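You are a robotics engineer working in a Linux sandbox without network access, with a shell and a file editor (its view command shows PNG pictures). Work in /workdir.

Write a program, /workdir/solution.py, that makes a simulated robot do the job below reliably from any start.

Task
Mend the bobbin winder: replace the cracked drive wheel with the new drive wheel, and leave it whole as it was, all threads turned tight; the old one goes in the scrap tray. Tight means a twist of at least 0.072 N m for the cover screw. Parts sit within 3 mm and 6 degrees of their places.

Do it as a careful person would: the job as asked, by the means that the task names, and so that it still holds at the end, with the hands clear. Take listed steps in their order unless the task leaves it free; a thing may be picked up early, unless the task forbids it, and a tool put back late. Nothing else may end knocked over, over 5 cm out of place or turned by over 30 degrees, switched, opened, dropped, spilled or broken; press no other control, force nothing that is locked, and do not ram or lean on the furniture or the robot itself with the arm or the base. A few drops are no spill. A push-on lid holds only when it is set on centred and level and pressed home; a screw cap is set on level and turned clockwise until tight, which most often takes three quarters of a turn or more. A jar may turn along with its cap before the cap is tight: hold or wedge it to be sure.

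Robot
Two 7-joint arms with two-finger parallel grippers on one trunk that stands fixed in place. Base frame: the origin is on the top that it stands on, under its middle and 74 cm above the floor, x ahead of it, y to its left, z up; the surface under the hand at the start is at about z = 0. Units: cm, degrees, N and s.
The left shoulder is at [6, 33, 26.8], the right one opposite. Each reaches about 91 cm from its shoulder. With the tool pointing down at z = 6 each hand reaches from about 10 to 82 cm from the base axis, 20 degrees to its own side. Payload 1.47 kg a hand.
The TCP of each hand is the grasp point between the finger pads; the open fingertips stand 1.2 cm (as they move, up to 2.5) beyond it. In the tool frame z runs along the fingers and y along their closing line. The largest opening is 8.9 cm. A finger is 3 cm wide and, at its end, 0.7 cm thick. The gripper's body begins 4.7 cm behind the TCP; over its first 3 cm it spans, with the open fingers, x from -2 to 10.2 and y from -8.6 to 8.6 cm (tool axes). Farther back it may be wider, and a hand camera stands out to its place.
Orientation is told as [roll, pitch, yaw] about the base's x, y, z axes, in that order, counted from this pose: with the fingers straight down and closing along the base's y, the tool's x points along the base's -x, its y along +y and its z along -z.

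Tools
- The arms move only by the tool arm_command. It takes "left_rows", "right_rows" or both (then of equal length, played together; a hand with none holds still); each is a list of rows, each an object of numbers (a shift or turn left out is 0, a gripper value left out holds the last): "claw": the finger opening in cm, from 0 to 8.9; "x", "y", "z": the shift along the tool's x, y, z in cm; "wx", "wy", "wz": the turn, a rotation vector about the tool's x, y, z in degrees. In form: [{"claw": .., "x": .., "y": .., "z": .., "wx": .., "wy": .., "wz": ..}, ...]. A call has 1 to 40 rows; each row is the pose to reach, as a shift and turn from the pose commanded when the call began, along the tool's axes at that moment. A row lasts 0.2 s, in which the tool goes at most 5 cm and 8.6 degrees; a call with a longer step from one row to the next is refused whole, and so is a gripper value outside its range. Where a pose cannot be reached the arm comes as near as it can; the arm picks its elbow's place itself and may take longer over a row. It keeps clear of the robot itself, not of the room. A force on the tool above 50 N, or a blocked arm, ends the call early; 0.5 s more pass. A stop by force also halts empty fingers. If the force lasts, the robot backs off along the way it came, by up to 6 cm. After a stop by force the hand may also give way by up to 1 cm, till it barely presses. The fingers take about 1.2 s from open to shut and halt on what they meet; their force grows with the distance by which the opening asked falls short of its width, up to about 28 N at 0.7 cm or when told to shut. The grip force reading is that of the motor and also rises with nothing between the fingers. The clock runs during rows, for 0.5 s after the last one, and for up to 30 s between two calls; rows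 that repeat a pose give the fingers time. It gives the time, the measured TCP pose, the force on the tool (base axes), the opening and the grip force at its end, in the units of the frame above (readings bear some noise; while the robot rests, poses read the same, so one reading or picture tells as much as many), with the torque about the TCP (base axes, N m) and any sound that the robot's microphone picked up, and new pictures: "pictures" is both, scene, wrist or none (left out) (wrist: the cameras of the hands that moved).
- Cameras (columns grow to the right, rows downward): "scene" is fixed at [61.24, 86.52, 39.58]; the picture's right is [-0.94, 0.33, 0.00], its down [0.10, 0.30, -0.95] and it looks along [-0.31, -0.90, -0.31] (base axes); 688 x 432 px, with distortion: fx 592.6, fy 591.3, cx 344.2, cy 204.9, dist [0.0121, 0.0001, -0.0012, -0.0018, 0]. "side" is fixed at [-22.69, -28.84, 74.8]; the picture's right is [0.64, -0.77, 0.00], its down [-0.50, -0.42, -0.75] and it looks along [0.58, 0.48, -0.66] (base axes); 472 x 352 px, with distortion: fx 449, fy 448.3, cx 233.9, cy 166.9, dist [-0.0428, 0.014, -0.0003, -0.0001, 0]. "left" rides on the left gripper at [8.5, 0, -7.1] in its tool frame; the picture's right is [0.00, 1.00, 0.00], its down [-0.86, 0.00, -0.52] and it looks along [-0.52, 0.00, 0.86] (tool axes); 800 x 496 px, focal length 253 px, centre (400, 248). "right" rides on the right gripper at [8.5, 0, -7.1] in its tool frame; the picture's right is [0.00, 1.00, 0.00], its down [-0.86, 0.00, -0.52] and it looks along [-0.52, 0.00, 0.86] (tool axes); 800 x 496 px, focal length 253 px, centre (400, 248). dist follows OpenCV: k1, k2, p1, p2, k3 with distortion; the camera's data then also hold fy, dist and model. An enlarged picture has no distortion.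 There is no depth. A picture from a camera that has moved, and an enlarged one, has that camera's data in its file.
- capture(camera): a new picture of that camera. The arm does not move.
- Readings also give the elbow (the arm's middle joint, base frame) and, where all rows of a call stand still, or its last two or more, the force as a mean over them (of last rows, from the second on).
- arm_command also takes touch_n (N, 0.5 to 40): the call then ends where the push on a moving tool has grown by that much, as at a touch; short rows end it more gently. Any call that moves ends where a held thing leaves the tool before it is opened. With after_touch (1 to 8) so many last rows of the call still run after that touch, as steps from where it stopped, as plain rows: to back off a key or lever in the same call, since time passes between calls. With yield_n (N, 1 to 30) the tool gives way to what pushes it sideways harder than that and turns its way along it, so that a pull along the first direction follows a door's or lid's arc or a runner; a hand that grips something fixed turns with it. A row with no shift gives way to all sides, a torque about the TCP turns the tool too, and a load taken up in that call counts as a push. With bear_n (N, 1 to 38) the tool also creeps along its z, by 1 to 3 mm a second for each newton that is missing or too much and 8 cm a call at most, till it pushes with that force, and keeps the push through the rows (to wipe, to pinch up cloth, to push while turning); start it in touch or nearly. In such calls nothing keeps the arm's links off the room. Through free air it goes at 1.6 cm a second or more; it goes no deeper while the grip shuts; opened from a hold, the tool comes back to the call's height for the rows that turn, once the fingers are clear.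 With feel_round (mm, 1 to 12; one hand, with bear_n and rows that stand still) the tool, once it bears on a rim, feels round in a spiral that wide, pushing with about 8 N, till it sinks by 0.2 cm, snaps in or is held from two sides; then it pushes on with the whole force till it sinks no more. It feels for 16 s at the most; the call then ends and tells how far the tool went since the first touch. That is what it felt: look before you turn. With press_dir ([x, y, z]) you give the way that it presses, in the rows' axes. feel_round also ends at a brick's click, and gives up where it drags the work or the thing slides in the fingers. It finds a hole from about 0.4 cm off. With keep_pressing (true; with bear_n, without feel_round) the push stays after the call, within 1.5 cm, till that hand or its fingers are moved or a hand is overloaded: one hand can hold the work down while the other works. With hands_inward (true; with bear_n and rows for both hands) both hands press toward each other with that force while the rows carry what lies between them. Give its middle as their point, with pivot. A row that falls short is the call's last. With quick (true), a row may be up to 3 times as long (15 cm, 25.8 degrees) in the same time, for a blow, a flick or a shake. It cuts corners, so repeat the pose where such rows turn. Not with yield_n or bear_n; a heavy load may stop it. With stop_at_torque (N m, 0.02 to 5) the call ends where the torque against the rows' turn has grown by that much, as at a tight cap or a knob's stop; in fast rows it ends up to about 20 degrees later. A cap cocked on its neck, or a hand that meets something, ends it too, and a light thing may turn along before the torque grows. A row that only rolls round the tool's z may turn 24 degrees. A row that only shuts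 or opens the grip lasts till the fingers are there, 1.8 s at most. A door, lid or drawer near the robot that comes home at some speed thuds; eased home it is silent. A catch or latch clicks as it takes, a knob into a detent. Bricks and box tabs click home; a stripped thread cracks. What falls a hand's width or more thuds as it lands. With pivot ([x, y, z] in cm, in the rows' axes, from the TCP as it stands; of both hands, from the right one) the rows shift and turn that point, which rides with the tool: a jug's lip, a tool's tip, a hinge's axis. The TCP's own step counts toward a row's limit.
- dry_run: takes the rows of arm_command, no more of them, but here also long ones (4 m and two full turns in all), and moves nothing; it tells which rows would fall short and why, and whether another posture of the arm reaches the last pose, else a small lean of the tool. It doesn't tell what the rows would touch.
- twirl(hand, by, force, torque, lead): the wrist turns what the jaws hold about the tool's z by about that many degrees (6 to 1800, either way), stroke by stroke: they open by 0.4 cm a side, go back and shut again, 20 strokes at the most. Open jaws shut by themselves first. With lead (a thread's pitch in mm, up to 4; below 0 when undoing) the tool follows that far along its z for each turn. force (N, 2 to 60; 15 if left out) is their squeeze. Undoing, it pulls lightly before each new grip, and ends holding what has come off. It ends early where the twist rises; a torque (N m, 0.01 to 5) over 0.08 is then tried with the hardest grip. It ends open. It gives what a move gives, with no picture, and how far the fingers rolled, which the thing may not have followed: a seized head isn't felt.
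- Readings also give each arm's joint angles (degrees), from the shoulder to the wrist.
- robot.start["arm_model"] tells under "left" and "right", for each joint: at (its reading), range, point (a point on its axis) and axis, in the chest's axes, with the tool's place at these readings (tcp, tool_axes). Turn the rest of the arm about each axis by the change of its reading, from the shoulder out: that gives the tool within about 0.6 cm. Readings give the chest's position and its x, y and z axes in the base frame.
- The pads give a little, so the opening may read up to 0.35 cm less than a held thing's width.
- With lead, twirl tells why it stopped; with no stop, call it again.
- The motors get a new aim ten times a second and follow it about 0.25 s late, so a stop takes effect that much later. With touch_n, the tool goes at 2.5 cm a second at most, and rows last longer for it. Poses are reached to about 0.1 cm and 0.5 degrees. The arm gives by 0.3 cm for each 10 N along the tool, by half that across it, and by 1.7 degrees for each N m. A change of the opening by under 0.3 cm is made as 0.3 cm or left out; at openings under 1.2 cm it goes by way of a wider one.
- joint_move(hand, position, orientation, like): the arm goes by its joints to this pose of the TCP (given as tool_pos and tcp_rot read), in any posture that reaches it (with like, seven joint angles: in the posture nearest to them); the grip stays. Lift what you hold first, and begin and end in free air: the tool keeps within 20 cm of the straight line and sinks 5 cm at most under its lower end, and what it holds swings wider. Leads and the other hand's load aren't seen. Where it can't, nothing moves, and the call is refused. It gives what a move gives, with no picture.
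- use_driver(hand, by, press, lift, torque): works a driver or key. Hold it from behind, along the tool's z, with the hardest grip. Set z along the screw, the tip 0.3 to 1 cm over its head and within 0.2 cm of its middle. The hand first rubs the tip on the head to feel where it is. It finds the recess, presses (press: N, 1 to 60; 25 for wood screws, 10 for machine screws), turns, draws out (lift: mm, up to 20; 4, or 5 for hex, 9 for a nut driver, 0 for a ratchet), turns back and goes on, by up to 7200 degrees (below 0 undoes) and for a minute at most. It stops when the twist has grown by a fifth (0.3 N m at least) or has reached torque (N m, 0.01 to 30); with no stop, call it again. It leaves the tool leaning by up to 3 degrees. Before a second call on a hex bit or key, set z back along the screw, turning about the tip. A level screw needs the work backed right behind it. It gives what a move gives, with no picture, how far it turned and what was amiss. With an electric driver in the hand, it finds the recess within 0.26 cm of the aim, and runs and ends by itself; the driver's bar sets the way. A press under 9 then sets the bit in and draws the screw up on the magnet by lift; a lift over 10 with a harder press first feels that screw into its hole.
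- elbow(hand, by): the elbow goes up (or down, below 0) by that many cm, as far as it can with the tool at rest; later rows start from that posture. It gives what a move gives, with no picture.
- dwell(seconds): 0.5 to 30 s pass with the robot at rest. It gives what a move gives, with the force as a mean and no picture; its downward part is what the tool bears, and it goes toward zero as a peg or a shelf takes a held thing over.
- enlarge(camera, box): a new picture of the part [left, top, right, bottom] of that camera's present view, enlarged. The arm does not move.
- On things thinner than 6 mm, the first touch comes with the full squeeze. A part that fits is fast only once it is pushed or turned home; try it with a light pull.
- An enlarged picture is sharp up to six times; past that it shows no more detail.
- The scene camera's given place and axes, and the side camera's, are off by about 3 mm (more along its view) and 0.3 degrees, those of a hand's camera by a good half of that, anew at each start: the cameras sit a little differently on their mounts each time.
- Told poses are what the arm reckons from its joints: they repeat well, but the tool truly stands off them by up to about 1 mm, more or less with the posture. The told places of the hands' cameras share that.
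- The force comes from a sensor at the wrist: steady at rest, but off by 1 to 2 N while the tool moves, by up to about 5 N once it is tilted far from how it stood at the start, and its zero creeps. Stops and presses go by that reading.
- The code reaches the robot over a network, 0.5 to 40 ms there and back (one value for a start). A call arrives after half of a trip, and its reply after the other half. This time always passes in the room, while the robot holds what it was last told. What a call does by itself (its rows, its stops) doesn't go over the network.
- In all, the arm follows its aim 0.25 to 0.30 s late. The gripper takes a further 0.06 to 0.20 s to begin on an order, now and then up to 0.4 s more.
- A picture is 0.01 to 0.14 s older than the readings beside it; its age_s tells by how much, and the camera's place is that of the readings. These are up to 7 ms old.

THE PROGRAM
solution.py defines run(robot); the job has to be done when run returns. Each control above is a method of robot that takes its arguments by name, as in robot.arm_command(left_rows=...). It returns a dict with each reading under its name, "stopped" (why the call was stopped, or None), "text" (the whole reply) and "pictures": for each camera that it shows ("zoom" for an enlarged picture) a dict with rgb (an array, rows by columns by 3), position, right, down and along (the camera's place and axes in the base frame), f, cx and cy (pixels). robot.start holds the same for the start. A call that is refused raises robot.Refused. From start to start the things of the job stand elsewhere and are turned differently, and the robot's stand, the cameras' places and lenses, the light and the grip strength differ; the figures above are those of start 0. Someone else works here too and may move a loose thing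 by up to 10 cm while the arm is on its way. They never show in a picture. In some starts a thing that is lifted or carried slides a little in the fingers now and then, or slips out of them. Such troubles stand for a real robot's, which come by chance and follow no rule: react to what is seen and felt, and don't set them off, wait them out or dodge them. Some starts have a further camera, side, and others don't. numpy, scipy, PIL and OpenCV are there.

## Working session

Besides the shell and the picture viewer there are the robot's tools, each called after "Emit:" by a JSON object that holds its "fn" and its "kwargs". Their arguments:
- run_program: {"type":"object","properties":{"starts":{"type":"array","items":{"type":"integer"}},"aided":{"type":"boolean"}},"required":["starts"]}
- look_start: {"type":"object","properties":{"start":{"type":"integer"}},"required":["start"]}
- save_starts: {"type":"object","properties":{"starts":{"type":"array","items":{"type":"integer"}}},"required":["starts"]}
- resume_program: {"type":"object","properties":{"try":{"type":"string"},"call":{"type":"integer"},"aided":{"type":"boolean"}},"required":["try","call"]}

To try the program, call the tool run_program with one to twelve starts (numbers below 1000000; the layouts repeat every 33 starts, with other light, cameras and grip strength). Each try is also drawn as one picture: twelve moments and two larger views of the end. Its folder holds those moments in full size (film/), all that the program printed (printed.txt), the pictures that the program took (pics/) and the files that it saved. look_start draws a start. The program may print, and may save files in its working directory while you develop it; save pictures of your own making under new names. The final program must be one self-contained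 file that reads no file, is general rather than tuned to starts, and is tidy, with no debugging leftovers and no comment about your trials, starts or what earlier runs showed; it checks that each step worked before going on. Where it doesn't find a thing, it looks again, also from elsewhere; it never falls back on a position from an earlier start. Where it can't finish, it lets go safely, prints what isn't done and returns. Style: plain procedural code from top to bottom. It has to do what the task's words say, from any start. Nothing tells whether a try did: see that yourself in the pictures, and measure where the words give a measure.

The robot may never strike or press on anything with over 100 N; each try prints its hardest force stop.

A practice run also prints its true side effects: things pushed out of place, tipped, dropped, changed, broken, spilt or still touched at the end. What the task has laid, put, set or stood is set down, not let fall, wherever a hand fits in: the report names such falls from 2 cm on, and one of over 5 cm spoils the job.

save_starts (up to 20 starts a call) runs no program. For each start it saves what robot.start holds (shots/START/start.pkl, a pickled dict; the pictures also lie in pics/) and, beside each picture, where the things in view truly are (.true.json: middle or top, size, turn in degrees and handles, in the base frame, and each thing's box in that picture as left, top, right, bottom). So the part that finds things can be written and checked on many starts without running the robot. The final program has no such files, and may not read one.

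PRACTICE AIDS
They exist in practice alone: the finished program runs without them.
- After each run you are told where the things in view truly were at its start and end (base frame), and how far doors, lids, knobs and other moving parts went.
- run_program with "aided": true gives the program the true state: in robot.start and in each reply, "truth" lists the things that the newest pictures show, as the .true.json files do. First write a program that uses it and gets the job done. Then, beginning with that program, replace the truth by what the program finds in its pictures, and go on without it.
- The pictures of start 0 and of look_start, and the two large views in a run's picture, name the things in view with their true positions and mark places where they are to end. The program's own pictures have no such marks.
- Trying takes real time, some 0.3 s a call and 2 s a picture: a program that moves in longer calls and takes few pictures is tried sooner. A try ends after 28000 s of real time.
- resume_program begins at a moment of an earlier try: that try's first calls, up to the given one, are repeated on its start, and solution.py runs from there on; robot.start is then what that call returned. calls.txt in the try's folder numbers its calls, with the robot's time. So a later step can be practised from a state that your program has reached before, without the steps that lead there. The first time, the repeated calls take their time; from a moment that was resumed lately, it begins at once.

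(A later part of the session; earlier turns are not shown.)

```bash
cd /workdir && sed -n 1,470p src/p4.py
```

```text
# ---------------------------------------------------------------- looking

def wide_view(hand='right'):
    call('capture', camera=hand)
    return dict(now['pictures'][hand], hand=hand, fingers=fingers(*tool_pose()))


def zoom(points, margin):
    """An enlarged picture of these points and what is round them, from the right hand's camera."""
    eye, axes = compose(tool_pose(), (LENS_PLACE, LENS_AXES))
    points = np.vstack([points + margin * side * axis for axis in axes.T[:2] for side in (-1, 1)])
    size = np.array([800, 496])
    pixels = np.clip(project(dict(eye=eye, axes=axes, f=253.0, middle=size / 2), points), 0, size)
    low, high = pixels.min(0), pixels.max(0)
    half = size / 2 * max(1 / 5, *(high - low) / size)
    middle = np.clip((low + high) / 2, half, size - half)
    call('enlarge', camera='right', box=np.round(np.r_[middle - half, middle + half]).astype(int).tolist())
    return dict(now['pictures']['zoom'], hand='right', fingers=fingers(*tool_pose()))


def close_up(names, margin=0.8):
    return zoom(outlines([name for name in names if name != 'body'], tool_pose()[0])[0], margin)


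def slacks_of(name):
    """How far a thing, and each part on it, may be off the pose that is noted for it."""
    level = (0.4, 0.4, 0.02, 0, 0, 3 * (name in ('winder', 'stand', 'cover')))
    slacks = {name: level if tilt_of(pose_of(name)[1]) < 2 else (0.4, 0.4, 0.04, 2, 2, 5)}
    for part in family(name)[1:]:
        lean = 0 if name == 'winder' else 2 if part == 'driver' else 6
        slacks[part] = FIXED if part == 'body' else (0.04, 0.04, 0.02, lean, lean, 0.7 * (part == 'cover'))
    return slacks


def best_fit(picture, slacks, starts, enough=GOOD_MATCH):
    """Fit from one first shift after another, until the edges match well. Returns the share and the changes."""
    best = -1.0, None
    for start in starts:
        changes, shares = fit([picture], slacks, np.array(start, float))
        if shares['all'] > best[0]:
            best = shares['all'], changes
        if best[0] > enough:
            break
    return best


def measure(name, **looser):
    """Measure a thing and the parts on it, if it is about where it is thought to be."""
    slacks = dict(slacks_of(name), **looser)
    share, changes = best_fit(close_up(slacks), slacks, NUDGES)
    if share > FAIR_MATCH:
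        adopt(changes)
    return share > FAIR_MATCH


def spot(name, pictures, middle, reach):
    """Find a thing by its colours, near the middle."""
    score, pose = max((search([picture], name, middle, reach) for picture in pictures), key=lambda hit: hit[0])
    if score > 0.2:
        attach(name, 'table', pose)
    return score > 0.2


def recognise_screw(name, at):
    """Look closely whether a screw lies about this place, or stands there on its head."""
    def guess(axes):
        top, _ = resting(name, at, axes)
        shift, score = best_silhouette(picture, (top, axes), grid(ROUND, 1.0, 0.06).reshape(-1, 3))
        return score - 0.04 * (axes is DOWN), top + shift, axes

    def refined(score, top, axes):
        attach(name, 'table', (top, axes))
        changes, shares = fit([picture], {name: (0.15, 0.15, 0.02, 0, 0, 6)}, ZERO, (0.12, 0.08, 0.05, 0.04))
        adopt(changes)
        in_view = visible(others, top - np.outer(np.linspace(0.1, 1.5, 5), axes[:, 2]), camera(picture)).mean() > 0.5
        return in_view * (score + shares['all']) / 2, where[name]
    picture, before, others = zoom(at + 0.6 * UP, 2.0), where[name], solids_of(set(where) - {name})
    guesses = sorted((guess(spin(yaw) @ turn(RESTS[name][0])) for yaw in range(0, 360, 8)), key=lambda hit: -hit[0])
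    hits = [refined(*hit) for hit in guesses[:8] + [guess(DOWN)] if hit[0] > FAIR_MATCH]
    _, where[name] = max(hits + [(0.66 if name in lost else 0.6, before)], key=lambda hit: hit[0])
    return where[name] is not before


def recognise(name, at):
    """Look closely whether a thing lies about this place, in any of the ways that it can."""
    def guess(axes):
        attach(name, 'table', resting(name, at, axes))
        shift, score = best_shift(picture, name, grid(ROUND, width / 2, width / 20).reshape(-1, 3), blur=length / 32)
        return score, pose_of(name)[0] + shift, axes
    if name in SCREWS:
        return recognise_screw(name, at)
    (_, width, length), before, found = np.sort(size_of(name)), where[name], []
    picture = zoom(at + 0.6 * UP, 0.9 * length)
    for rest in RESTS[name]:
        yaws = range(0, 180, 8) if name == 'cover' else range(0, 360, 8) if rest[1] % 180 else [0]
        for _, *pose in sorted((guess(spin(yaw) @ turn(rest)) for yaw in yaws), key=lambda hit: -hit[0])[:2]:
            for slack, doubt in (((0.02, 0, 0), 0.0), ((0.3, 6, 6), 0.1)):      # lying flat, or propped on something
                attach(name, 'table', pose)
                changes, shares = fit([picture], {name: (0.5, 0.5, *slack, 6)}, ZERO, np.geomspace(width / 8, 0.04, 6))
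                adopt(changes)
                points = outlines([name], tool_pose()[0])[0]
                if (shares['all'] - doubt > GOOD_MATCH and np.linalg.norm(changes[name][:3]) < length / 4
                        and visible([], points, camera(picture)).mean() > 0.8 and points[:, 2].min() > at[2] - 0.25):
                    found.append((shares['all'] - doubt + shares['count'] / 600, where[name]))
    _, (support, at, axes) = max(found + [(0, before)], key=lambda hit: hit[0])
    is_reversed = name == 'cover' and axes[:, 0] @ before[2][:, 0] < 0      # its two ends look alike
    where[name] = support, at, axes @ spin(180 * is_reversed)
    return bool(found)


def own_holes(name):
    """The screw's hole in the cover, if that is on the winder."""
    support, _, axes = where['cover']
    return [('cover', (SCREWS[name] * np.sign(axes[0, 0]), 0, HEAD_FREE - SEAT['cover']))] * (support == 'winder')


def free_holders():
    taken = [where[name] for name in SCREWS]
    return [(support, place) for support, place in HOLDERS
            if not any(other == support and span(at, place) < 1 for other, at, _ in taken)]


def is_in_hole(name):
    """Look whether a lost screw has dropped into a hole that it was over."""
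    before = where[name]
    for support, place in own_holes(name) + free_holders():
        where[name] = support, np.array(place, float), LEVEL
        if (span(pose_of(name)[0], before[1]) < 3
                and best_fit(close_up([name]), {name: (0.1, 0.1, 0.3, 6, 6, 0)}, [ZERO, 0.4 * UP])[0] > GOOD_MATCH):
            return True
    where[name] = before
    return False


def find(name, reach):
    """Look for a thing from where the hand is."""
    if name not in RESTS:
        return spot(name, [wide_view()], pose_of(name)[0], reach)
    if not (name in SCREWS and is_in_hole(name) or any(recognise(name, at) for at in strays(wide_view(), name)[:6])):
        return False
    lost.discard(name)
    if where[name][0] == 'cover' or span(pose_of(name)[0], pose_of('winder')[0]) < 0.4:
        attach(name, 'winder')
    return True


def locate(name):
    """Measure a thing from where the hand is, or else look around for it."""
    at, axes = pose_of(name)
    if is_lying(name):
        return recognise(name, at - resting(name, ZERO, axes)[0]) or find(name, 16)
    if name in SHAPE and measure(name):
        return True
    return find(name, 16) and (name not in SHAPE or measure(name))


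def lookout(azimuth, out, roll=0.0, height=40.0, hand='right'):
    return BASE[hand] + spin(azimuth)[:, 0] * out + height * UP, attitude(azimuth + 180 + roll, 12)


def hunt(name):
    """Look for a thing from high up: first around its last place, then all over the table."""
    at = pose_of(name)[0]
    azimuth, out = heading(at - BASE['right']), np.clip(span(at, BASE['right']), 26, 60)
    nearby = [(azimuth, out, roll, 28) for roll in (0, -80, 80)]
    for view in nearby + LOOKOUTS:
        if route('right', lookout(*view)):
            travel([lookout(*view)], claw=None if in_hand() else 8.8)
            if find(name, 25 if view in nearby else 60):
                return True
    return False


def approach(target, goal, options, opening, rise, back=0.0):
    """Choose how to get at the target, go over it and measure it. Returns the chosen option."""
    if any(is_level(goal(*option)) for option in options()[:1]):    # a level hand cannot see what is under it
        look_at(target, 21)
        option = choose(options(), goal, opening, target, rise)
        travel([drawn_back(goal(*option), rise)])
        return option
    for count in range(5):
        passed_over = max(0, 2 * count - 2) * (target in SCREWS)    # a lying screw looks different from each side
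        option = choose(options()[passed_over:], goal, opening, target, rise)
        before, (at, axes) = pose_of(target)[0], drawn_back(goal(*option), rise)
        arm = at + back * spin(yaw_of(axes))[:, 0] - before
        travel(((before + spin(angle) @ arm, spin(angle) @ axes) for angle in (0, 45, -45, 90, -90, 135, -135)),
               claw=None if in_hand() else opening)
        if not locate(target):
            if not hunt(target):
                raise Mishap(f'the {target} is nowhere to be seen')
        elif span(before, pose_of(target)[0]) < 1.2 and has_room(goal(*option), opening, target):
            return option
    raise Mishap(f'cannot get a good look at the {target}')


def look_at(target, height):
    """Measure a thing from straight above. Returns the hand's yaw."""
    def goal(yaw, lean):
        return at_height(pose_of(target)[0], height), attitude(yaw, lean)
    return approach(target, goal, lambda: stances(pose_of(target)[0]), 8.8, 0)[0]


def check_screw(name):
    """Measure how the held screw sits in the fingers; it may have swung far about their closing line."""
    def guess(angle, aside=0):
        tilted = turn([0, angle, 0]) @ turn([aside, 0, 0]) @ DOWN
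        where[name] = 'hand', at + 0.25 * (tilted - axes)[:, 2], tilted
        shift, score = best_shift(picture, name, slides @ tool_pose()[1].T)
        return score, ('hand', where[name][1] + shift @ tool_pose()[1], tilted)

    def refined(hold):
        where[name] = hold
        changes, shares = fit([picture], {name: (0.1, 0.1, 0.04, 4, 2, 0)}, ZERO, (0.1, 0.07, 0.04, 0.03))
        adopt(changes)
        return shares['all'], shares['count'], where[name]
    picture, (_, at, axes) = close_up([name], 1.0), where[name]
    noted = np.degrees(np.arctan2(-axes[0, 2], -axes[2, 2]))
    slides = np.array([(x, y, 0) for x in np.arange(-1, 1.01, 0.02) for y in np.arange(-0.1, 0.11, 0.02)])
    hits = [refined(guess(noted)[1])]
    if hits[0][0] < 0.8:
        guesses = [guess(noted + swing, aside) for swing in range(-96, 97, 4) for aside in (0, -5, 5)]
        hits += [refined(hold) for _, hold in sorted(guesses, key=lambda hit: -hit[0])[:12]]
    share, _, hold = max(hits, key=lambda hit: hit[0] + hit[1] / 400)
    if share < (GOOD_MATCH + FAIR_MATCH) / 2:
        where[name] = 'hand', at, axes
        raise Mishap(f'cannot see how the {name} sits in the fingers')
    where[name] = hold
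    if tilt_of(axes.T @ hold[2]) > 15:
        raise Mishap(f'the {name} has swung in the fingers')


def check_hold():
    """Measure how the held thing sits in the fingers."""
    name = in_hand()
    picture, yaw = close_up([name], 2.0 if name == 'driver' else 1.0), 1.5 * (name == 'cover' or slant() < -45)
    depth = BULK[name][0][2] - GRIP[name][1]
    shifts = [(x, 0, z) for x in (0, 0.4, -0.4) for z in (0, -0.3, 0.3, -0.6, 0.6, 1.0, 1.4, 1.9, 2.5) if z < depth]
    share, changes = best_fit(picture, {name: (0.6, 0.15, 1.5, 0.7, 6, yaw)}, shifts, 0.88)
    if name != 'driver':
        firm = best_fit(picture, {name: (0.2, 0.15, 0.03, 0.7, 1.5, yaw)}, [ZERO])
        share, changes = firm if firm[0] > share - 0.06 else (share, changes)
    if share < (GOOD_MATCH if name == 'driver' else FAIR_MATCH):
        raise Mishap(f'cannot see how the {name} sits in the fingers')
    adopt(changes)


def survey():
    """Find everything on the table, and move the left hand out of the way."""
    for hand in BASE:
        aim[hand] = tool_pose(hand)
        move(raised(aim[hand], max(0, 34 - aim[hand][0][2])), hand)
    azimuth = max(-42, heading(aim['left'][0] - BASE['left']))
    travel((lookout(azimuth, out, hand='left') for out in (32, 36, 28)), 'left')
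    views[:] = [wide_view('left')]
    wanted = ['winder', 'tray', 'stand', 'new wheel']
    for view in LOOKOUTS:
        if wanted and route('right', lookout(*view)):
            travel([lookout(*view)])
            views.append(wide_view())
            wanted = [name for name in wanted if not spot(name, views[-2:], (28, -10), 50)]
    if wanted:
        raise Mishap('cannot see the ' + ' or the '.join(wanted))
    find_leaflet()
    where['driver'] = 'stand', SEAT['driver'] * UP, LEVEL
    where['body'] = 'winder', ZERO, LEVEL
    for name in ('old wheel', 'cover', 'collar', 'bobbin'):
        where[name] = 'winder', SEAT[name] * UP, LEVEL
    for name, x in SCREWS.items():
        where[name] = 'winder', np.array([x, 0, HEAD_TIGHT]), LEVEL
    rest_left()


def find_leaflet():
    """Find the leaflet; the wall runs close behind it, along the table like the screwdriver's stand."""
    first = [dict(now['robot'].start['pictures'][hand], hand=hand) for hand in BASE]
    score, (at, axes) = search(views + first, 'leaflet', (30, -10), 50)
    if score < 0.15:
        raise Mishap('cannot see where the leaflet stands')
    attach('leaflet', 'table', (at, axes))
    along = spin(square_to('stand', heading(axes[:, 0])))
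    corners = [at + axes @ [x, 19.3, 0] for x in (-21, 21)]
    attach('wall', 'table', (max(corners, key=lambda corner: corner @ along[:, 1]), along))


def rest_left():
    """Take the left hand to where it is least in the way."""
    def crowding(pose):
        return sum(max(0, 33 - span(pose[0], pose_of(name)[0])) for name in ('winder', 'tray', 'new wheel'))
    rests = [lookout(azimuth, out, 0, 42, 'left') for out in (44, 37, 30) for azimuth in range(-50, 61, 10)]
    travel(sorted((pose for pose in rests if has_room(pose, 12, 'winder')), key=crowding), 'left', 0)


def calibrate():
    """Learn how the right camera sits on its mount, by looking at the winder from three sides."""
    middle = look_at('winder', 18)
    pictures = [close_up(family('winder'))]
    for side in (1, -1):
        travel((at_height(pose_of('winder')[0], 18), attitude(middle + side * angle)) for angle in (115, 90, 60, 30, 0))
        pictures.append(close_up(family('winder')))
    fit_mount(pictures)


def fit_mount(pictures):
    """Shift the camera so that these pictures agree on the winder's place, then refine by all their edges."""
    slacks, starts = slacks_of('winder'), sorted(grid(ROUND, 1.0, 0.5).reshape(-1, 3), key=np.linalg.norm)
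    seen = np.array([best_fit(picture, slacks, starts, 0.8)[1]['winder'][:3] for picture in pictures])
    axes = np.array([camera(picture)['axes'] for picture in pictures])
    shift = np.linalg.lstsq(np.vstack(axes - axes.mean(0)), np.hstack(seen.mean(0) - seen), rcond=0.2)[0]
    adopt({'mount': np.r_[shift, ZERO], 'winder': np.r_[(seen + axes @ shift).mean(0) * (1, 1, 0), ZERO]})
    changes, shares = fit(pictures, dict(slacks, mount=np.full(6, 0.2)))
    if shares['all'] < GOOD_MATCH:
        raise Mishap('the winder does not look the same from all sides')
    adopt(changes)


# ---------------------------------------------------------------- taking and putting

def upright(axes):
    """The lean of these axes, without their yaw."""
    return axes @ spin(-heading(axes[:, 0]))


def yaws_on(name, *angles):
    """Yaws of the hand at these angles to a thing's length, either way round."""
    return [heading(pose_of(name)[1][:, 0]) + half + angle for half in (0, 180) for angle in angles]


def square_to(name, yaw):
    return min(yaws_on(name, 0), key=lambda other: abs(wrap(other - yaw)))


def opening_for(name):
    return GRIP[name][2] + is_lying(name) * (3 * ('wheel' in name) + 0.6 * (name in SCREWS))


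def lying_options(name):
    """Pairs of yaw and shift across the fingers for a lying thing. It is best taken with the camera toward its top."""
    at, axes = pose_of(name)
    if tilt_of(axes) > 165:
        return [(yaw, shift) for shift in ((-0.9, 1.2) if name in SCREWS else [0]) for yaw, _ in stances(at)]
    ways, askew = [(0, 180), (0, 0)], (90, -90, 150, -150, 30, -30, 120, -120, 60, -60)
    if name in SCREWS:
        ways = [(-1.77, 180), (1.77, 0), *itertools.product((0, 1, -1, 1.35, -1.35), askew)]
    elif size_of(name).max() < 5:
        ways += [(0, angle) for angle in askew[:6]]
    return [(heading(axes[:, 2]) + angle, shift) for shift, angle in ways]


def grasp_options(name):
    """The stances in which a thing can be gripped."""
    support, (at, axes) = where[name][0], pose_of(name)
    if name == 'cover' and abs(axes[2, 0]) < 0.7:
        return stances(at, (0,), yaws_on(name, 0), 180 if support == 'table' else 165)
    if is_lying(name):
        return lying_options(name)
    if name in SCREWS:
        return stances(at, (SCREW_LEAN,), yaws_on(support, *range(0, 180, 15)))
    if support == 'stand':
        return stances(at, (0,), yaws_on(name, 0, 90))
    if support == 'winder':
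        return stances(at, (0,), yaws_on(support, 0, -25, 25)) if 'wheel' in name else stances(at)
    return stances(at, (0, -12, 12)) + stances(at, (-22, 22, -27, -32, -40), range(0, 360, 8))


def lying_grasp(name, yaw, shift):
    """Where the tool has to be to grip a lying thing; a long one near its top, or else on the camera's side."""
    at, axes = pose_of(name)
    low, high = bounds(name, spin(-yaw) @ axes)
    length, width, _ = high - low
    shift += max(0, length / 2 - 2.6) * (1 if spin(yaw)[:, 0] @ axes[:, 2] > 0.5 else -1)
    tips = at_height((low + high) / 2, max(low[2] + 0.1, high[2] - 3))
    return at + spin(yaw) @ (tips + (shift, 0, fingertip(width))), attitude(yaw)


def grasp_pose(name, yaw, lean):
    """Where the tool has to be to grip a thing."""
    if name == 'cover' or is_lying(name):
        yaw = min((option[0] for option in grasp_options(name)), key=lambda other: abs(wrap(other - yaw)))
    if is_lying(name):
        return lying_grasp(name, yaw, lean)
    (at, axes), (width, height, _) = pose_of(name), GRIP[name]
    tool = (LEVEL if name in SCREWS else upright(axes)) @ attitude(yaw, lean)
    aside = min(0.7, 0.4 * width)
    point = np.array([-aside * np.sign(lean), 0, fingertip(width)])
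    return at + axes[:, 2] * (height + (1.5 - aside) * abs(np.sin(np.radians(lean)))) - tool @ point, tool


def carry_pose(at, yaw):
    """The tool's pose that brings the held thing upright to this place."""
    return compose((at, spin(yaw)), inverse(where[in_hand()][1:]))


def put_pose(place, yaw, lean):
    """The tool's pose in which the held thing, or else a finger beside it, comes down on this place."""
    (_, offset, axes), tool = where[in_hand()], attitude(yaw, lean)
    at = resting(in_hand(), place, tool @ axes)[0] - tool @ offset
    return at_height(at, max(at[2], place[2] - min(hand_points(now['held width'])[0] @ tool[2]))), tool


def grip(name, pose):
    """Come down round a thing from above and take hold of it."""
    at, axes = pose_of(name)
    width = size_of(name, pose[1].T @ axes)[1] if is_lying(name) else GRIP[name][0]
    over = at[2] + bounds(name, axes)[1][2] + 0.6 + fingertip(width) - pose[0][2]
    travel([drawn_back(pose, over + 2.5)], claw=opening_for(name))
    make_reachable(pose)
    if not move(drawn_back(pose, over)):
        move(pose, shift=0.5, touch_n=5)
    if aim['right'][0][2] > pose[0][2] + 0.3:
        raise Mishap(f'the fingers do not get down round the {name}')
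    set_claw(0)
    now['held width'] = now['right_width']
    if now['held width'] < 0.3:
        lose(name)
    is_askew = abs(axes[:, 2] @ pose[1][:, 1]) > 0.25
    if name in lost or abs(now['held width'] - width) > 0.25 + (0.7 if is_askew else 0.08) * width:
        raise Mishap(f'the fingers did not close on the {name}')
    twist = yaw_of(axes.T @ tool_pose()[1])
    twisted[name] = twisted.get(name, 0) + twist
    attach(name, 'hand', (at, axes if name == 'cover' and is_lying(name) else axes @ spin(twist)))


def let_go(name, support, pose):
    """Open the fingers, draw them off, and look whether the thing has stayed where it was put."""
    attach(name, support, pose)
    set_claw(max(GRIP[name][2], now['held width'] + 1.1))
    move(drawn_back(aim['right'], BULK[name][0][2] - GRIP[name][1] + 4.5))
    if tilt_of(pose[1]) > 0.1 and support == 'table':
        lose(name)
    elif best_fit(close_up([name]), {name: (0.4, 0.4, 0.2, 2, 2, 3 * (name == 'cover'))}, NUDGES)[0] < FAIR_MATCH:
        raise Mishap(f'the {name} has not stayed where it was put')
    straighten()


def drag(name):
    """Draw a thing that cannot be gripped into the open, with the shut fingers pressed on its top."""
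    def top():
        at, axes = pose_of(name)
        return at + at_height(middle_of(name, axes), bounds(name, axes)[1][2])

    def goal(yaw, lean, sideways):
        tool = spin(yaw) @ turn([sideways, lean, 0]) @ DOWN
        return top() - tool @ [-np.clip(0.9 * lean, -1.3, 1.3), -0.5 * np.sign(sideways), fingertip(0)], tool

    def options():
        return [(*stance, sideways) for sideways in (0, -15, 15, -28, 28)
                for stance in stances(top(), (0, -22) if sideways else (0, -1, 1, -22, 22), range(0, 360, 30))]

    def worth(way):
        points = outlines([name], tool_pose()[0])[0][::4]
        gaps = room(points + np.linspace(0.1, 1, 10)[:, None, None] * way, family(name)).min(1)
        return min(gaps[-1], span(top() + way, BASE['right']) - 18, 6) + 10 * min(*gaps, 0.3) - span(way, ZERO) / 10
    pose = goal(*approach(name, goal, options, 0, 6.0))
    travel([raised(pose, 1.2)])
    move(raised(pose, -0.6), shift=0.2, touch_n=4)
    ways = [length * spin(angle)[:, 0] for length in (5, 10, 15) for angle in range(0, 360, 10)]
    for way in sorted(ways, key=worth, reverse=True):
        line = steps(aim['right'], [(aim['right'][0] + way - 0.35 * UP, pose[1])], 2.5)
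        if all(has_room(raised(pose, 0.4), 0, name) for pose in line) and reachable(('right', line)):
            move(raised(aim['right'], -0.15))
            move(line[-1], shift=0.4, touch_n=15)
            break
    move(raised(aim['right'], 6))
    lose(name)


def take(name):
    """Pick a thing up from wherever it is, or draw it to where it can be picked up."""
    def goal(yaw, lean):
        return grasp_pose(name, yaw, lean)
```

```bash
cd /workdir && sed -n 471,940p src/p4.py
```

```text
    if name in lost and not (find(name, 16) or hunt(name)):
        raise Mishap(f'the {name} is nowhere to be seen')
    support = where[name][0]
    target = name if support in ('table', 'tray') else support
    try:
        option = approach(target, goal, lambda: grasp_options(name), opening_for(name),
                          8.0 if size_of(name).max() > 4 else 6.5)
    except Cramped:
        if target != name:
            raise
        return drag(name)
    pose, grasp = pose_of(name), goal(*option)
    foot = pose[0][2] + bounds(name, pose[1])[0][2]
    rise = {'winder': SPINDLE_TIP, 'stand': STAND_TOP}.get(support, foot + 1.0) + 1.2 - foot
    grip(name, grasp)
    if (name in SCREWS or not option[1]) and move(raised(aim['right'], rise), shift=0.4, touch_n=12):
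        move(grasp)
        let_go(name, support, pose)
        if name in SCREWS:
            unwound[name] -= 360
        raise Mishap(f'the {name} does not come free')
    if option[1]:
        move(drawn_back(aim['right'], 8.0), shift=1.5)


def set_down(name, pose, support, floor):
    travel([raised(pose, 2.2)])
    make_reachable(raised(pose, -0.3))
    move(raised(pose, -0.5), shift=0.25, touch_n=3)
    at, axes = pose_of(name)
    askew = tilt_of(axes) > 5 and support == 'table'
    let_go(name, support, (at, axes) if askew else (at_height(at, floor), spin(heading(axes[:, 0]))))


def park(name, away=0.0):
    """Set the held thing down on a free part of the table, as nearly upright as the hand can lean.

    One that cannot stand is laid down. One that lies the wrong way round in the fingers is turned for a better grip.
    """
    wanted = -slant() if slant() < 45 else 0
    if name in (*SCREWS, 'driver'):
        wanted = 0 if 45 < abs(slant()) < 135 else 90
    leans = sorted({min(wanted, most) for most in (90, 78, 70, 64, 56)}, reverse=True)
    spots = [at for at in free_spots(max(2.2, 0.55 * size_of(name).max())) if span(at, pose_of(name)[0]) >= away]
    options = [(at, yaw, lean) for lean in leans for at in spots for yaw, _ in stances(at)[:6]]
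    option = choose(options, put_pose, GRIP[name][2], name, 5.0)
    set_down(name, put_pose(*option), 'table', 0.0)


def scrap(name):
    """Lay the held thing in the middle of the scrap tray."""
    def goal(yaw, lean):
        return put_pose(at_height(pose_of('tray')[0], TRAY_FLOOR), yaw, lean)
    option = approach('tray', goal, lambda: stances(pose_of('tray')[0], (0, -12, 12, -22, 22)), GRIP[name][2], 14.0)
    set_down(name, goal(*option), 'tray', TRAY_FLOOR)


def feel_in(goal, slack):
    """Lower the held thing to within the slack of its goal; where it catches, feel round for the way on."""
    for _ in range(3):
        move((at_height(aim['right'][0], goal[0][2] - 0.3), goal[1]), shift=0.2, touch_n=4)
        if tool_pose()[0][2] > goal[0][2] + slack:
            play('right', [aim['right']] * 4, bear_n=9, feel_round=3, press_dir=(-goal[1][2]).tolist())
        if tool_pose()[0][2] < goal[0][2] + slack:
            return


def insert(name, support, place):
    """Stand the held screw in a hole, so that its top comes to this place on the support."""
    def top():
        return compose(pose_of(support), (np.array(place), LEVEL))

    def goal(yaw, _):
        most = 8 if slant() > -30 else 60 + 2.3 * top()[0][2]   # more lean would dip a finger's corner, or the wrist
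        axes = spin(yaw) @ turn([0, slant() - np.clip(slant(), -most, 20), 0])
        return compose((top()[0] + 1.3 * (axes[:, 2] - UP), axes), inverse(where[name][1:]))

    def options():
        return stances(top()[0], (0,), yaws_on(support, *range(0, 180, 10)))
    target = 'winder' if support == 'cover' else support
    option = approach(target, goal, options, GRIP[name][2], 7.0)
    travel([drawn_back(raised(goal(*option), 1.2), 2.0)])
    check_screw(name)
    move(raised(goal(*option), 1.3))
    feel_in(goal(*option), 0.25)
    check_screw(name)
    if pose_of(name)[0][2] > top()[0][2] + 0.3:
        raise Mishap(f'the {name} does not go into its hole')
    let_go(name, target, top())


def stow(name):
    """Stand the held screw in a spare hole. One that lies in the fingers goes rather into its own, higher up."""
    for support, place in own_holes(name) * bool(slant() < -30) + free_holders():
        try:
            return insert(name, support, place)
        except Cramped:
            continue
    raise Mishap(f'the hand cannot get at a spare hole for the {name}')


def put_in(name):
    """Stand the held screw on its thread, through the cover."""
    insert(name, *own_holes(name)[0])
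    unwound[name] = THREAD


def line_up_cover():
    """Turn the held cover on its seat until its holes are over the posts."""
    slacks = {'winder': (0.2, 0.2, 0.1, 0.5, 0.5, 1), 'body': FIXED, 'cover': (0.1, 0.05, 0.03, 0.3, 0.7, 0.5)}
    for count in range(8):
        share, changes = best_fit(close_up(['cover']), slacks, 0.4 * np.array(NUDGES), 0.9)
        winder_yaw, cover_yaw = (heading(pose_of(name, changes)[1][:, 0]) for name in ('winder', 'cover'))
        swing = wrap(2 * (winder_yaw - cover_yaw)) / 2
        if share > FAIR_MATCH and abs(swing) < 0.4 + 0.1 * count:
            return
        move((aim['right'][0], spin(np.clip(swing, -2, 2)) @ aim['right'][1]))
    raise Mishap('the cover does not line up with the posts')


def seat(name):
    """Put the held part onto the spindle, or the screwdriver into its stand."""
    support, top = ('stand', STAND_TOP) if name == 'driver' else ('winder', SPINDLE_TIP)

    def options():
        yaws = yaws_on(support, *((0, -25, 25) if name == 'new wheel' else range(0, 180, 20)))
        if name in ('cover', 'driver') and slant() > -45:     # the same way round as before, if that can be done
            yaws = yaws_on(support, twisted[name])[:1 if now['mishaps'] < 3 else 2]
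        return stances(pose_of(support)[0], (0,), yaws)

    def goal(yaw, _):
        return carry_pose(at_height(pose_of(support)[0], SEAT[name]), square_to(support, yaw) if name == 'cover' else yaw)
    entry = top - SEAT[name]
    back = {'cover': 9, 'new wheel': 2.5}.get(name, 0)
    option = approach(support, goal, options, GRIP[name][2], entry + 4, back)
    travel([raised(goal(*option), entry + 2.5)])
    check_hold()
    move(raised(goal(*option), entry + 1))
    slack = {'collar': 1.0, 'driver': 1.0, 'cover': 0.25}.get(name, 0.35)
    make_reachable(raised(goal(*option), -0.5))
    feel_in(goal(*option), slack)
    at = pose_of(name)[0]
    if at[2] - SEAT[name] > slack:
        raise Mishap(f'the {name} does not go down to its seat')
    if name == 'cover':
        line_up_cover()
    let_go(name, support, (at_height(pose_of(support)[0], at[2] if name == 'collar' else SEAT[name]),
                           pose_of(support)[1]))
    del twisted[name]


# ---------------------------------------------------------------- the collar

def way_to_hold(angle, yaw):
    """Poses of the leaning left hand, from beside the winder till its shut fingers are on the cover."""
    at, axes = pose_of('winder')
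    tool = attitude(yaw, -45)
    hold = at + axes @ spin(angle) @ [4.3, 0, 8.4] - tool @ [1.5, 0, fingertip(0)]
    return [(hold + spin(yaw) @ [-back, 0, up], tool) for back, up in ((8, 5), (4, 3.5), (0, 1.5), (0, 0))]


def pull_plans():
    """Ways for the left hand to hold the winder down that leave the right hand room to pull.

    Each is the left hand's way, the right hand's stance, and where the right hand waits meanwhile.
    """
    at, axes = pose_of('winder')
    holds = [(angle, veer, heading(axes[:, 0]) + angle + veer + 180)
             for angle in (28, -28, 152, -152) for veer in (0, -20, 20, -40, 40, -55, 55)]

    def effort(hold):
        _, veer, yaw = hold
        return abs(abs(roll_at('left', at, yaw)) - 135) + 0.5 * abs(roll_at('right', at, yaw + 180)) + 1.2 * abs(veer)
    for angle, _, yaw in sorted(holds, key=effort):
        way = way_to_hold(angle, yaw)
        left = all(has_room(pose, 0, 'winder') for pose in way) and route('left', way[0], way[1:])
        for stance in stances(at, (0,), yaw + np.arange(140, 221, 10)) if left else ():
            pose = grasp_pose('collar', *stance)
            left_tips = (carried(hand_points(0)[0], way[3:]) - pose[0]) @ pose[1]
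            right = (box_distance(left_tips, ROUND, (1.5, 3.3)).min() > 0.45 and has_room(pose, 4.8, 'winder')
                     and route('right', raised(pose, 10), [pose]))
            if right and reachable(('left', left + way[1:]), ('right', right + [pose])):
                yield way, stance, aim['right']
            elif right and reachable(('right', right), ('left', left + way[1:]), ('right', [pose])):
                yield way, stance, right[-1]


def pull_collar():
    """Pull the collar off the spindle while the left hand holds the winder down."""
    def goal(yaw, lean):
        return grasp_pose('collar', yaw, lean)
    now['snapped'] = False
    if now['mishaps']:
        approach('winder', goal, lambda: grasp_options('collar'), GRIP['collar'][2], 8.0)
    azimuth = heading(pose_of('winder')[0] - BASE['right'])
    travel(lookout(azimuth - aside, 36, 0, 28) for aside in (60, 45, 30))
    way, stance, waiting = pick(pull_plans(), 'the left hand cannot get at the winder to hold it down')
    travel([waiting], claw=GRIP['collar'][2])
    travel(way[:1], 'left')
    try:
        if play('left', steps(aim['left'], way[1:3])):
            raise Mishap('the left hand was stopped on its way to the winder')
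        if not press('left', 30) or np.linalg.norm(tool_pose('left')[0] - way[3][0]) > 0.8:
            raise Mishap('the left hand does not bear on the cover')
        grip('collar', goal(*approach('winder', goal, lambda: [stance], GRIP['collar'][2], 10.0)))
        move(raised(aim['right'], 3.8), shift=0.25)
        if pose_of('collar')[0][2] < SPINDLE_TIP:
            raise Mishap('the collar does not come off')
        move(raised(aim['right'], 6))
    finally:
        move(raised(tool_pose('left'), 2.0), 'left')
        play('left', steps(aim['left'], way[1::-1]))
    travel([waiting])
    rest_left()


def press_collar():
    """Press the collar home with the fingertips."""
    def goal(yaw, lean):
        return at_height(pose_of('winder')[0], pose_of('collar')[0][2] + 0.89 + fingertip(1.2)), attitude(yaw, lean)
    option = approach('winder', goal, lambda: stances(pose_of('winder')[0]), 1.3, 6.0)
    move(raised(goal(*option), 0.8))
    press('right', 39)
    move(raised(goal(*option), 6.0), claw=4.8)
    where['collar'] = 'winder', SEAT['collar'] * UP, LEVEL
    if not measure('winder', collar=(0.01, 0.01, 0.4, 0, 0, 0)) or where['collar'][1][2] > SEAT['collar'] + 0.15:
        raise Mishap('the collar is not home')


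# ---------------------------------------------------------------- the screws

def turning(goal, first, last, rise=0.0):
    """Poses that turn the hand about a screw from one yaw to another, and rise by so much on the way."""
    shares = np.linspace(0, 1, int(abs(last - first) / 23) + 2)[1:]
    return [raised(goal(first + share * (last - first), 0), share * rise) for share in shares]


def roll(poses, claw=None):
    """Set the fingers, if an opening is given, and then turn the hand through these poses."""
    stopped = play('right', [aim['right']] * (claw is not None) + steps(aim['right'], poses, 6, 25), claw, quick=True)
    if stopped and SLIPPED not in stopped:
        raise Mishap('the hand was stopped while it turned a screw')


def go_over(name, goal):
    """Bring the hand over a screw, with its wrist free to turn either way. Returns its yaw."""
    def options():
        at = pose_of(name)[0]
        return sorted(stances(at), key=lambda stance: abs(roll_at('right', at, stance[0])))
    yaw, _ = approach('winder', goal, options, GRIP[in_hand() or name][2], 3.5)
    call('elbow', hand='right', by=30)
    return yaw


def feel_head():
    """Touch the screw under the hand with shut fingers, and draw back. Returns the fingertips' height on it."""
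    set_claw(0)
    move(raised(aim['right'], -1.7), shift=0.1, touch_n=3)
    height = tool_pose()[0][2] - fingertip(0)
    move(raised(aim['right'], 3.0))
    return height


def spin_screw(name, target):
    """Turn a screw with the fingertips, stroke after stroke, until it is unwound by the target angle."""
    width, _, opening = GRIP[name]
    way, shift = 1 if target > 0 else -1, np.zeros(3)

    def goal(yaw, _):
        return at_height(pose_of(name)[0], COVER_TOP + fingertip(opening)) + shift, attitude(yaw)
    yaw = middle = go_over(name, goal)
    move(raised(goal(yaw, 0), 1.3))
    move(raised(goal(yaw, 0), -0.4), shift=0.15, touch_n=3)
    shift[2] = aim['right'][0][2] - 0.02 - goal(yaw, 0)[0][2]
    if abs(shift[2]) > 0.25:
        raise Mishap(f'the fingers do not get down round the {name}')
    first, last = (yaw + side * next((by for by in (120, 90, 60, 30)
                                      if reachable(('right', turning(goal, yaw, yaw + side * (by + 10))))), 0)
                   for side in (-way, way))
    for _ in range(40):
        end = yaw + way * np.clip(way * (target - unwound[name]), 0, way * (last - yaw))
        for poses, claw in (([], 0), (turning(goal, yaw, end, PITCH * (end - yaw) / 360), None)):
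            roll(poses, claw)
            held = abs(now['right_width'] - width) < 0.2
            shift[:2] += held * (tool_pose()[0] - goal(yaw, 0)[0])[:2]
        end = (yaw + end) / 2 + wrap(yaw_of(tool_pose()[1]) - (yaw + end) / 2)
        unwound[name] += (end - yaw) * (1 if held else 0.5)
        if way * (target - unwound[name]) < 20:
            break
        roll([raised(pose, 0.2) for pose in turning(goal, end, first)] + [goal(first, 0)], opening)
        yaw = first
    roll([raised(pose, 0.2) for pose in turning(goal, end, middle)] + [raised(goal(middle, 0), 1.5)], opening)
    top = COVER_TOP + feel_head() - goal(yaw, 0)[0][2] + fingertip(opening)
    is_up = top > (HEAD_TIGHT + HEAD_FREE) / 2
    where[name] = 'winder', np.array([SCREWS[name], 0, HEAD_FREE if is_up else HEAD_TIGHT]), LEVEL
    if top < HEAD_TIGHT - 0.25:
        lose(name)
        raise Mishap(f'the {name} is not in its hole')
    if is_up != (way > 0):
        unwound[name] = 0 if way > 0 else THREAD
        raise Mishap(f'the {name} does not turn with the fingers')


def drive(name, angle):
    """Turn a screw with the screwdriver by this angle at most, or in till it is tight. Returns the last twist."""
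    def goal(yaw, _):
        return carry_pose(pose_of(name)[0], yaw)

    def twist():
        return now['right_wrist_torque'][2] - twist_at_rest

    def turn_by(by):
        roll([raised(goal(heading(pose_of('driver')[1][:, 0]) + by, 0), -RECESS - PRESS)])
    yaw = go_over(name, goal)
    check_hold()
    travel([raised(goal(yaw - angle / 4, 0), 1.2)])
    twist_at_rest = now['right_wrist_torque'][2]
    move(raised(goal(yaw - angle / 4, 0), -RECESS - PRESS), shift=0.2, touch_n=4)
    if pose_of('driver')[0][2] > pose_of(name)[0][2] + 0.25:
        raise Mishap(f'the screwdriver does not get down to the {name}')
    turned = 0
    while turned < abs(angle) and twist() < TIGHT:
        by = 4 if twist() > 0.06 else 10
        turn_by(by * np.sign(angle))
        turned += by
    reached = twist()
    for _ in range(10):
        if abs(twist()) > 0.035:    # a twisted tip sticks in the screw
            turn_by(3 * np.sign(twist()))
    if move(raised(aim['right'], 0.5), shift=0.15) or move(raised(aim['right'], 3.5), shift=0.3, touch_n=6):
        raise Mishap(f'the screwdriver sticks in the {name}')
    return reached


def undo(name):
    """Turn a screw out of its thread, and leave it standing in the cover. A stiff one needs the screwdriver first."""
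    if now['mishaps'] and not unwound[name]:
        get('driver')
        drive(name, 160)
        get(None)
    spin_screw(name, THREAD + 120)


def run_in(name):
    """Turn a screw in with the fingers. One that has left its hole is put back first."""
    if where[name][0] != 'winder':
        get(name)
        put_in(name)
    spin_screw(name, -60)


def tighten(name):
    if not any(drive(name, -160) >= TIGHT for _ in range(3)):
        raise Mishap(f'the {name} is not tight yet')


# ---------------------------------------------------------------- the job

def get(name):
    """Have this thing upright in the hand, or nothing."""
    for _ in range(12):
        if in_hand() and (in_hand() != name or not (-30 < slant() < 45 if name in SCREWS else abs(slant()) < 8)):
            put_away()
        if in_hand() == name:
            return
        if name in SCREWS and where[name][0] == 'winder' and unwound[name] < THREAD:
            undo(name)
        elif name == 'collar' and where[name][0] == 'winder':
            pull_collar()
        else:
            take(name)
    raise Mishap(f'cannot get a good hold of the {name}')


def put_away():
    name = in_hand()
    if name not in (*SCREWS, 'driver') or not -110 < slant() < 45:
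        park(name)
    elif name in SCREWS:
        stow(name)
    else:
        seat(name)


def recover():
    """After a mishap: get the right hand clear, and take a fresh hold of what it has."""
    name = in_hand()
    if not name:
        set_claw(min(8.8, now['right_width'] + 3))
    move(raised(aim['right'], np.clip(25 - aim['right'][0][2], 0, 5)), touch_n=10)
    call('elbow', hand='right', by=30)
    straighten()
    if name not in (None, 'driver', *SCREWS) or (name in SCREWS and now['mishaps'] == 3):
        park(name)
    if 'body' in where and aim['left'][0][2] < 30:
        travel(lookout(azimuth, 36, 0, 28) for azimuth in (0, -20, 20, -40))
        rest_left()


def attempt(thing, action, part=None):
    """Take a thing and do something with it; after a mishap, try again."""
    for count in range(TRIES):
        now['mishaps'] = count
        try:
            get(thing)
            return action(*filter(None, [part or thing]))
        except Mishap as mishap:
            if count == TRIES - 1:
                raise
            print(f'Trying again: {mishap}.')
            try:
                recover()
            except Mishap as another:
                print(f'Also, {another}.')


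def give_up():
    """Put down what the right hand holds, and take the hand clear."""
    for put in (seat if in_hand() == 'driver' else stow if in_hand() in SCREWS else park, park):
        try:
            if in_hand():
                put(in_hand())
        except Mishap as mishap:
            print(f'Also, {mishap}.')
    if in_hand():
        move(raised(aim['right'], -pose_of(in_hand())[0][2]), shift=0.5, touch_n=4)
        attach(in_hand(), 'table')
    set_claw(min(8.8, now['right_width'] + 2))
    move(raised(aim['right'], 8.0), touch_n=10)


STEPS = [
    ('find the things', None, survey),
    ('measure the winder', None, calibrate),
    ('take the bobbin off', 'bobbin', park),
    ('pull the collar off', 'collar', park),
    ('take the first screw out', 'first screw', stow),
    ('take the second screw out', 'second screw', stow),
    ('take the cover off', 'cover', park),
    ('lay the cracked wheel in the scrap tray', 'old wheel', scrap),
    ('fit the new wheel', 'new wheel', seat),
    ('put the cover on', 'cover', seat),
    ('put the second screw in', 'second screw', put_in),
    ('put the first screw in', 'first screw', put_in),
    ('run the first screw in', None, run_in, 'first screw'),
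    ('run the second screw in', None, run_in, 'second screw'),
    ('tighten the first screw', 'driver', tighten, 'first screw'),
    ('tighten the second screw', 'driver', tighten, 'second screw'),
    ('put the screwdriver back', 'driver', seat),
    ('put the collar on', 'collar', seat),
    ('press the collar home', None, press_collar),
    ('put the bobbin on', 'bobbin', seat),
]


def run(robot):
    now.update(robot.start, robot=robot)
    for k, (_, *step) in enumerate(STEPS):
        try:
            attempt(*step)
        except Mishap as mishap:
            give_up()
            print(f'Stopped: {mishap}. Not done:', '; '.join(later[0] for later in STEPS[k:]) + '.')
            return
    move(raised(aim['right'], 8.0))
    print('The bobbin winder is mended.')
```

```bash
cd /workdir && cat dev.py && cat x4.py && cat x1.py && cat x3.py && cat hi.sh ed.py && ls runs | tail -15
```

```text
# ================================================================ development layer
import pickle as _pk, time as _time, traceback as _tb
np.set_printoptions(precision=2, suppress=True, linewidth=220)
_log = open('log.txt', 'w'); _n = [0]; _calls = [0]
def L(*a):
    print('%6.1f #%d' % (now.get('time_s', 0), _calls[0]), *a, file=_log); _log.flush()
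def _truth(names=None):
    return [(t['name'][-9:], t.get('centre'), t['yaw'], t.get('tilt')) for t in now.get('truth') or [] if 'centre' in t and (not names or any(n in t['name'] for n in names))]
_call = call
def call(control, **a):
    _call(control, **a); _calls[0] += 1
    if control == 'arm_command':
        h = 'left' if 'left_rows' in a else 'right'
        extra = [l for l in now['text'].split('\n') if not l.startswith(('left', 'right', 'chest', 'time', 'stopped', 'taken'))]
        L('   ', h[0], len(a[h + '_rows']), {k: v for k, v in a.items() if 'rows' not in k and k != 'press_dir'} or '', now[h + '_tool_pos'], now[h + '_tcp_rot'], 'F', now[h + '_ft_force'], 'T', now[h + '_wrist_torque'][2], 'w', now[h + '_width'], 'el', round(now[h + '_elbow'][2]), 'J7', round(now[h + '_joint angles'][6]),
          ('held', pose_of(in_hand())[0]) if in_hand() else '', (now['stopped'] or '').replace('the force on the tool changed by as much as was asked; the commanded', 'TOUCH#').split('#')[0][:150], extra or '')
    elif control == 'elbow': L('    elbow', now[a['hand'] + '_elbow'])
_follow = follow_aim
def follow_aim(hand, poses, stopped, pressed):
    at, axes = tool_pose(hand); _follow(hand, poses, stopped, pressed)
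    if not stopped and (np.linalg.norm(at - poses[-1][0]) > .15 and np.linalg.norm(force(hand)) < 2.5): L('        OFF', at - poses[-1][0], rotvec(poses[-1][1].T @ axes))
_reach = reachable
class _Robot:
    def __init__(s, r): s.r = r; s.last = ''
    def __getattr__(s, k): return getattr(s.r, k)
    def dry_run(s, **a):
        try: out = s.r.dry_run(**a); s.last = out['text']; return out
        except s.r.Refused as e: s.last = 'REFUSED ' + str(e); raise
def reachable(*legs):
    ok = _reach(*legs); _calls[0] += 1
    if not ok:
        t = ' '.join(now['robot'].last.split()); t = t[t.find('('):][:90] if '(' in t else t[:150]
        L('      unreachable', [(h[0], len(p)) for h, p in legs], legs[0][1][-1][0], round(yaw_of(legs[0][1][-1][1])), t)
    return ok
def _store(p, tag):
    if 'id' not in p:
        _n[0] += 1; p['id'] = '%03d_%s' % (_n[0], tag.replace(' ', '_'))
        q = {k: v for k, v in p.items() if k not in ('tone', 'colours', 'rgb', 'detail')}
        q.update(png=cv2.imencode('.png', p['rgb'])[1], where=dict(where), mount=mount.copy(), state={k: v for k, v in now.items() if k.startswith(('right', 'left'))}, truth=now.get('truth'))
        _pk.dump(q, open(p['id'] + '.pkl', 'wb'))
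    return p['id']
_fit = fit
def fit(pictures, slacks, *a, **k):
    ids = [_store(p, list(slacks)[0]) for p in pictures]
    c, s = _fit(pictures, slacks, *a, **k)
    L('  fit', ids[-1], *(a or ''), {n: round(float(v), 2) for n, v in s.items()}, *[(n, v[:6 if np.abs(v[3:]).max() > .01 else 3]) for n, v in c.items() if np.abs(v).max() > .02])
    _pk.dump((slacks, c), open(ids[-1] + '.fit%d' % (slacks[list(slacks)[0]][2] > .5), 'wb'))
    return c, s
_search = search
def search(pictures, name, *a, **k):
    ids = [_store(p, 'wide') for p in pictures]; s, pose = _search(pictures, name, *a, **k)
    L('  search', name, ids[-1], round(s, 2), pose[0], round(heading(pose[1][:, 0]))); return s, pose
_measure = measure
def measure(name, **k):
    ok = _measure(name, **k)
    L('  measured', name, ok, pose_of(name)[0], round(heading(pose_of(name)[1][:, 0]), 1), [round(float(where[s][1][2]), 2) for s in SCREWS], _truth(['cover', 'collar', 'bobbin', 'wheel'] if name == 'winder' else [name.split()[-1]])); return ok
_bs = best_shift
def best_shift(picture, name, *a, **k):
    _store(picture, name); return _bs(picture, name, *a, **k)
_fh = feel_head
def feel_head():
    h = _fh(); L('  HEAD', round(h, 2)); return h
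_attempt = attempt
_marks = []
def attempt(*step):
    L('STEP', step[0], step[1].__name__, step[2:]); _marks.append(round(now['time_s']))
    if STOP_AT and len(_marks) > STOP_AT: raise Mishap('(dev stop)')
    _pk.dump(dict(where=dict(where), mount=mount.copy(), aim=dict(aim), step=len(_marks) - 1, twisted=dict(twisted), unwound=dict(unwound)), open('step%02d.state' % (len(_marks) - 1), 'wb'))
    return _attempt(*step)
_recover = recover
def recover():
    L('MISHAP', _tb.format_exc().splitlines()[-1])
    now['robot'].capture(camera='scene'); _calls[0] += 1
    now['truth'] = now['robot'].capture(camera='right').get('truth'); _calls[0] += 1
    L('   truth', _truth()); print('  t', now['time_s'], 'step', len(_marks) - 1); _recover()
_run = run
def run(robot):
    t0 = _time.process_time()
    try: _run(_Robot(robot))
    except Exception: L(_tb.format_exc()); print(_tb.format_exc()[-200:])
    L('END', _marks); print('t', now['time_s'], 'cpu', round(_time.process_time() - t0))
STOP_AT = 0
def resume(folder, step):
    global STEPS
    import glob
    st = _pk.load(open('/workdir/runs/%s/step%02d.state' % (folder, step), 'rb'))
    where.update({k.replace('pins', 'body'): v for k, v in st['where'].items()}); mount[:] = st['mount']; aim.update(st['aim']); twisted.update(st.get('twisted', {})); unwound.update(st.get('unwound', {}))
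    for f in sorted(glob.glob('/workdir/runs/%s/00[1-5]_wide.pkl' % folder)):
        p = _pk.load(open(f, 'rb')); p['rgb'] = cv2.imdecode(p['png'], 1); views.append(p)
    _marks.extend([0] * step); STEPS = STEPS[step:]
# ---- injected drops
DROPS = {}      # thing -> list of lift numbers at which the fingers are opened on the way
SEED = 0
_lifts = {}; _armed = []
_grip = grip
def grip(name, pose):
    _grip(name, pose); _armed.clear()
    if abs(slant()) < 28 and now['mishaps'] == 0:
        _lifts[name] = _lifts.get(name, 0) + 1
        if _lifts[name] in DROPS.get(name, ()): _armed.append(name)
_play = play
def play(hand, poses, claw=None, **o):
    if _armed and hand == 'right' and o.get('quick') and len(poses) > 3 and in_hand() == _armed[0]:
        name = _armed.pop(); rng = np.random.default_rng(int(abs(now['robot'].start['right_tool_pos'][0]) * 100) + len(name) + SEED + _lifts[name])
        k = min(len(poses), int(rng.integers(2, 8))); part = poses[:k + 2]
        rows = as_rows(hand, part)
        for r in rows[k - 1:]: r['claw'] = min(8.8, now['right_width'] + 1.5)
        call('arm_command', right_rows=rows, quick=True); aim[hand] = tool_pose()
        L('DROP', name, k); _play(hand, [aim[hand]], 0)
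    return _play(hand, poses, claw, **o)
_rec = recognise
def recognise(name, at):
    global L
    keep = L; L = lambda *a: None; t0 = _time.process_time()
    try: ok = _rec(name, at)
    finally: L = keep
    p, ax = pose_of(name); lo, hi = bounds(name, LEVEL)
    _pk.dump((name, at), open('%03d.rec' % _n[0], 'wb'))
    L('  RECOG', _n[0], name, at, ok, *((p + ax @ (lo + hi) / 2, round(tilt_of(ax))) if ok else ''), [t[1::2] for t in _truth([name.split()[-1] if name in SCREWS else name.replace('new ', 'new drive ').replace('old ', 'cracked drive ')]) if t[0][-4:] == name[-4:]], 'cpu %.1f' % (_time.process_time() - t0)); return ok
_strays = strays
def strays(picture, name):
    t0 = _time.process_time(); r = _strays(picture, name); L('  STRAYS', _store(picture, 'wide'), name, len(r), *r[:4], 'cpu %.1f' % (_time.process_time() - t0)); return r
for _f in ('take', 'park', 'drag', 'insert', 'seat', 'hunt'):
    def _w(*a, _g=globals()[_f], _f=_f):
        L(' >', _f, *a, round(slant()) if in_hand() else ''); return _g(*a)
    globals()[_f] = _w
_cs = check_screw
def check_screw(name):
    global L, fit
    keep = L; L = lambda *a: None; f0 = fit; sh = []; b = where[name][1]
    def spy(*a, **k):
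        r = f0(*a, **k); sh.append(round(float(r[1]['all']), 2)); return r
    fit = spy
    try: _cs(name)
    finally:
        L = keep; fit = f0; at, ax = pose_of(name); t = _truth(['cover screw'])
        L('  SCREW', _n[0], sh[0], max(sh), round(slant()), where[name][1] - b, at - .8 * ax[:, 2], min(t, key=lambda x: span(x[1], at))[1::2] if t else '')
STOP_AT=5; DROPS={'first screw':[1]}
_play2=play
def play(hand, poses, claw=None, **o):
    r=int(abs(now['robot'].start['right_tool_pos'][1])*100)
    if _armed and r%3==0 and o.get('touch_n')==12 and in_hand()==_armed[0]:
        name=_armed.pop(); k=5+r%7; rows=as_rows(hand,poses[:k+1])
        for row in rows[k-1:]: row['claw']=2.0
        call('arm_command', right_rows=rows); aim[hand]=tool_pose(); L('DROP at lift',name,k); _play(hand,[aim[hand]],0)
    return _play2(hand,poses,claw,**o)
_print=print
def print(*a,**k): _print(*[str(x)[:70] if not k else x for x in a[:1 if str(a[0]).startswith('Stopped') else 99]],**k)
TRIES=3; DROPS={'bobbin':[1],'collar':[1],'new wheel':[1],'driver':[1]}
def trip(name):
    if not now['mishaps']:
        at = at_height(pose_of('winder')[0], 15)
        travel(carry_pose(at, yaw) for yaw, _ in stances(at))
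    put_away()
_att = attempt
def attempt(*step):
    try: _att(*step)
    except Mishap as m:
        print('FAILED', step[0], m); give_up()
STEPS=STEPS[:4]+[('x','new wheel',trip),('x','driver',trip)]
_run3 = run
def run(robot):
    DROPS['cover'] = [1 + int(abs(robot.start['left_tool_pos'][0]) * 100) % 2]
    _run3(robot)
#!/bin/bash
./fs.sh $1 $2 $3 150 | grep -E " > |RECOG.*True|SCREW|MISHAP|DROP|forearm" | sed -E 's/\(\[[^]]* 8.0\] 0\) ?//; s/ cpu.*//; s/<run_path>.//' | cut -c1-125 | head -${4:-40}
def sub(f,*pairs):
    s=open(f).read()
    for a,b in zip(pairs[::2],pairs[1::2]):
        assert s.count(a)==1,(f,s.count(a),a)
        s=s.replace(a,b)
    open(f,'w').write(s)
def func(f,name,new):
    import re
    s=open(f).read(); i=s.index('\ndef '+name+'(')+1
    m=re.search(r'\n\n\n(?=\S)|\n\n\n\Z',s[i:]); j=i+m.start() if m else len(s)
    open(f,'w').write(s[:i]+new.strip('\n')+s[j:] if new else s[:i]+s[j+3:])
078_start122
078_start123
078_start125
078_start136
078_start137
079_start105
079_start108
079_start112
079_start114
079_start115
079_start120
079_start122
079_start125
079_start136
079_start137
```

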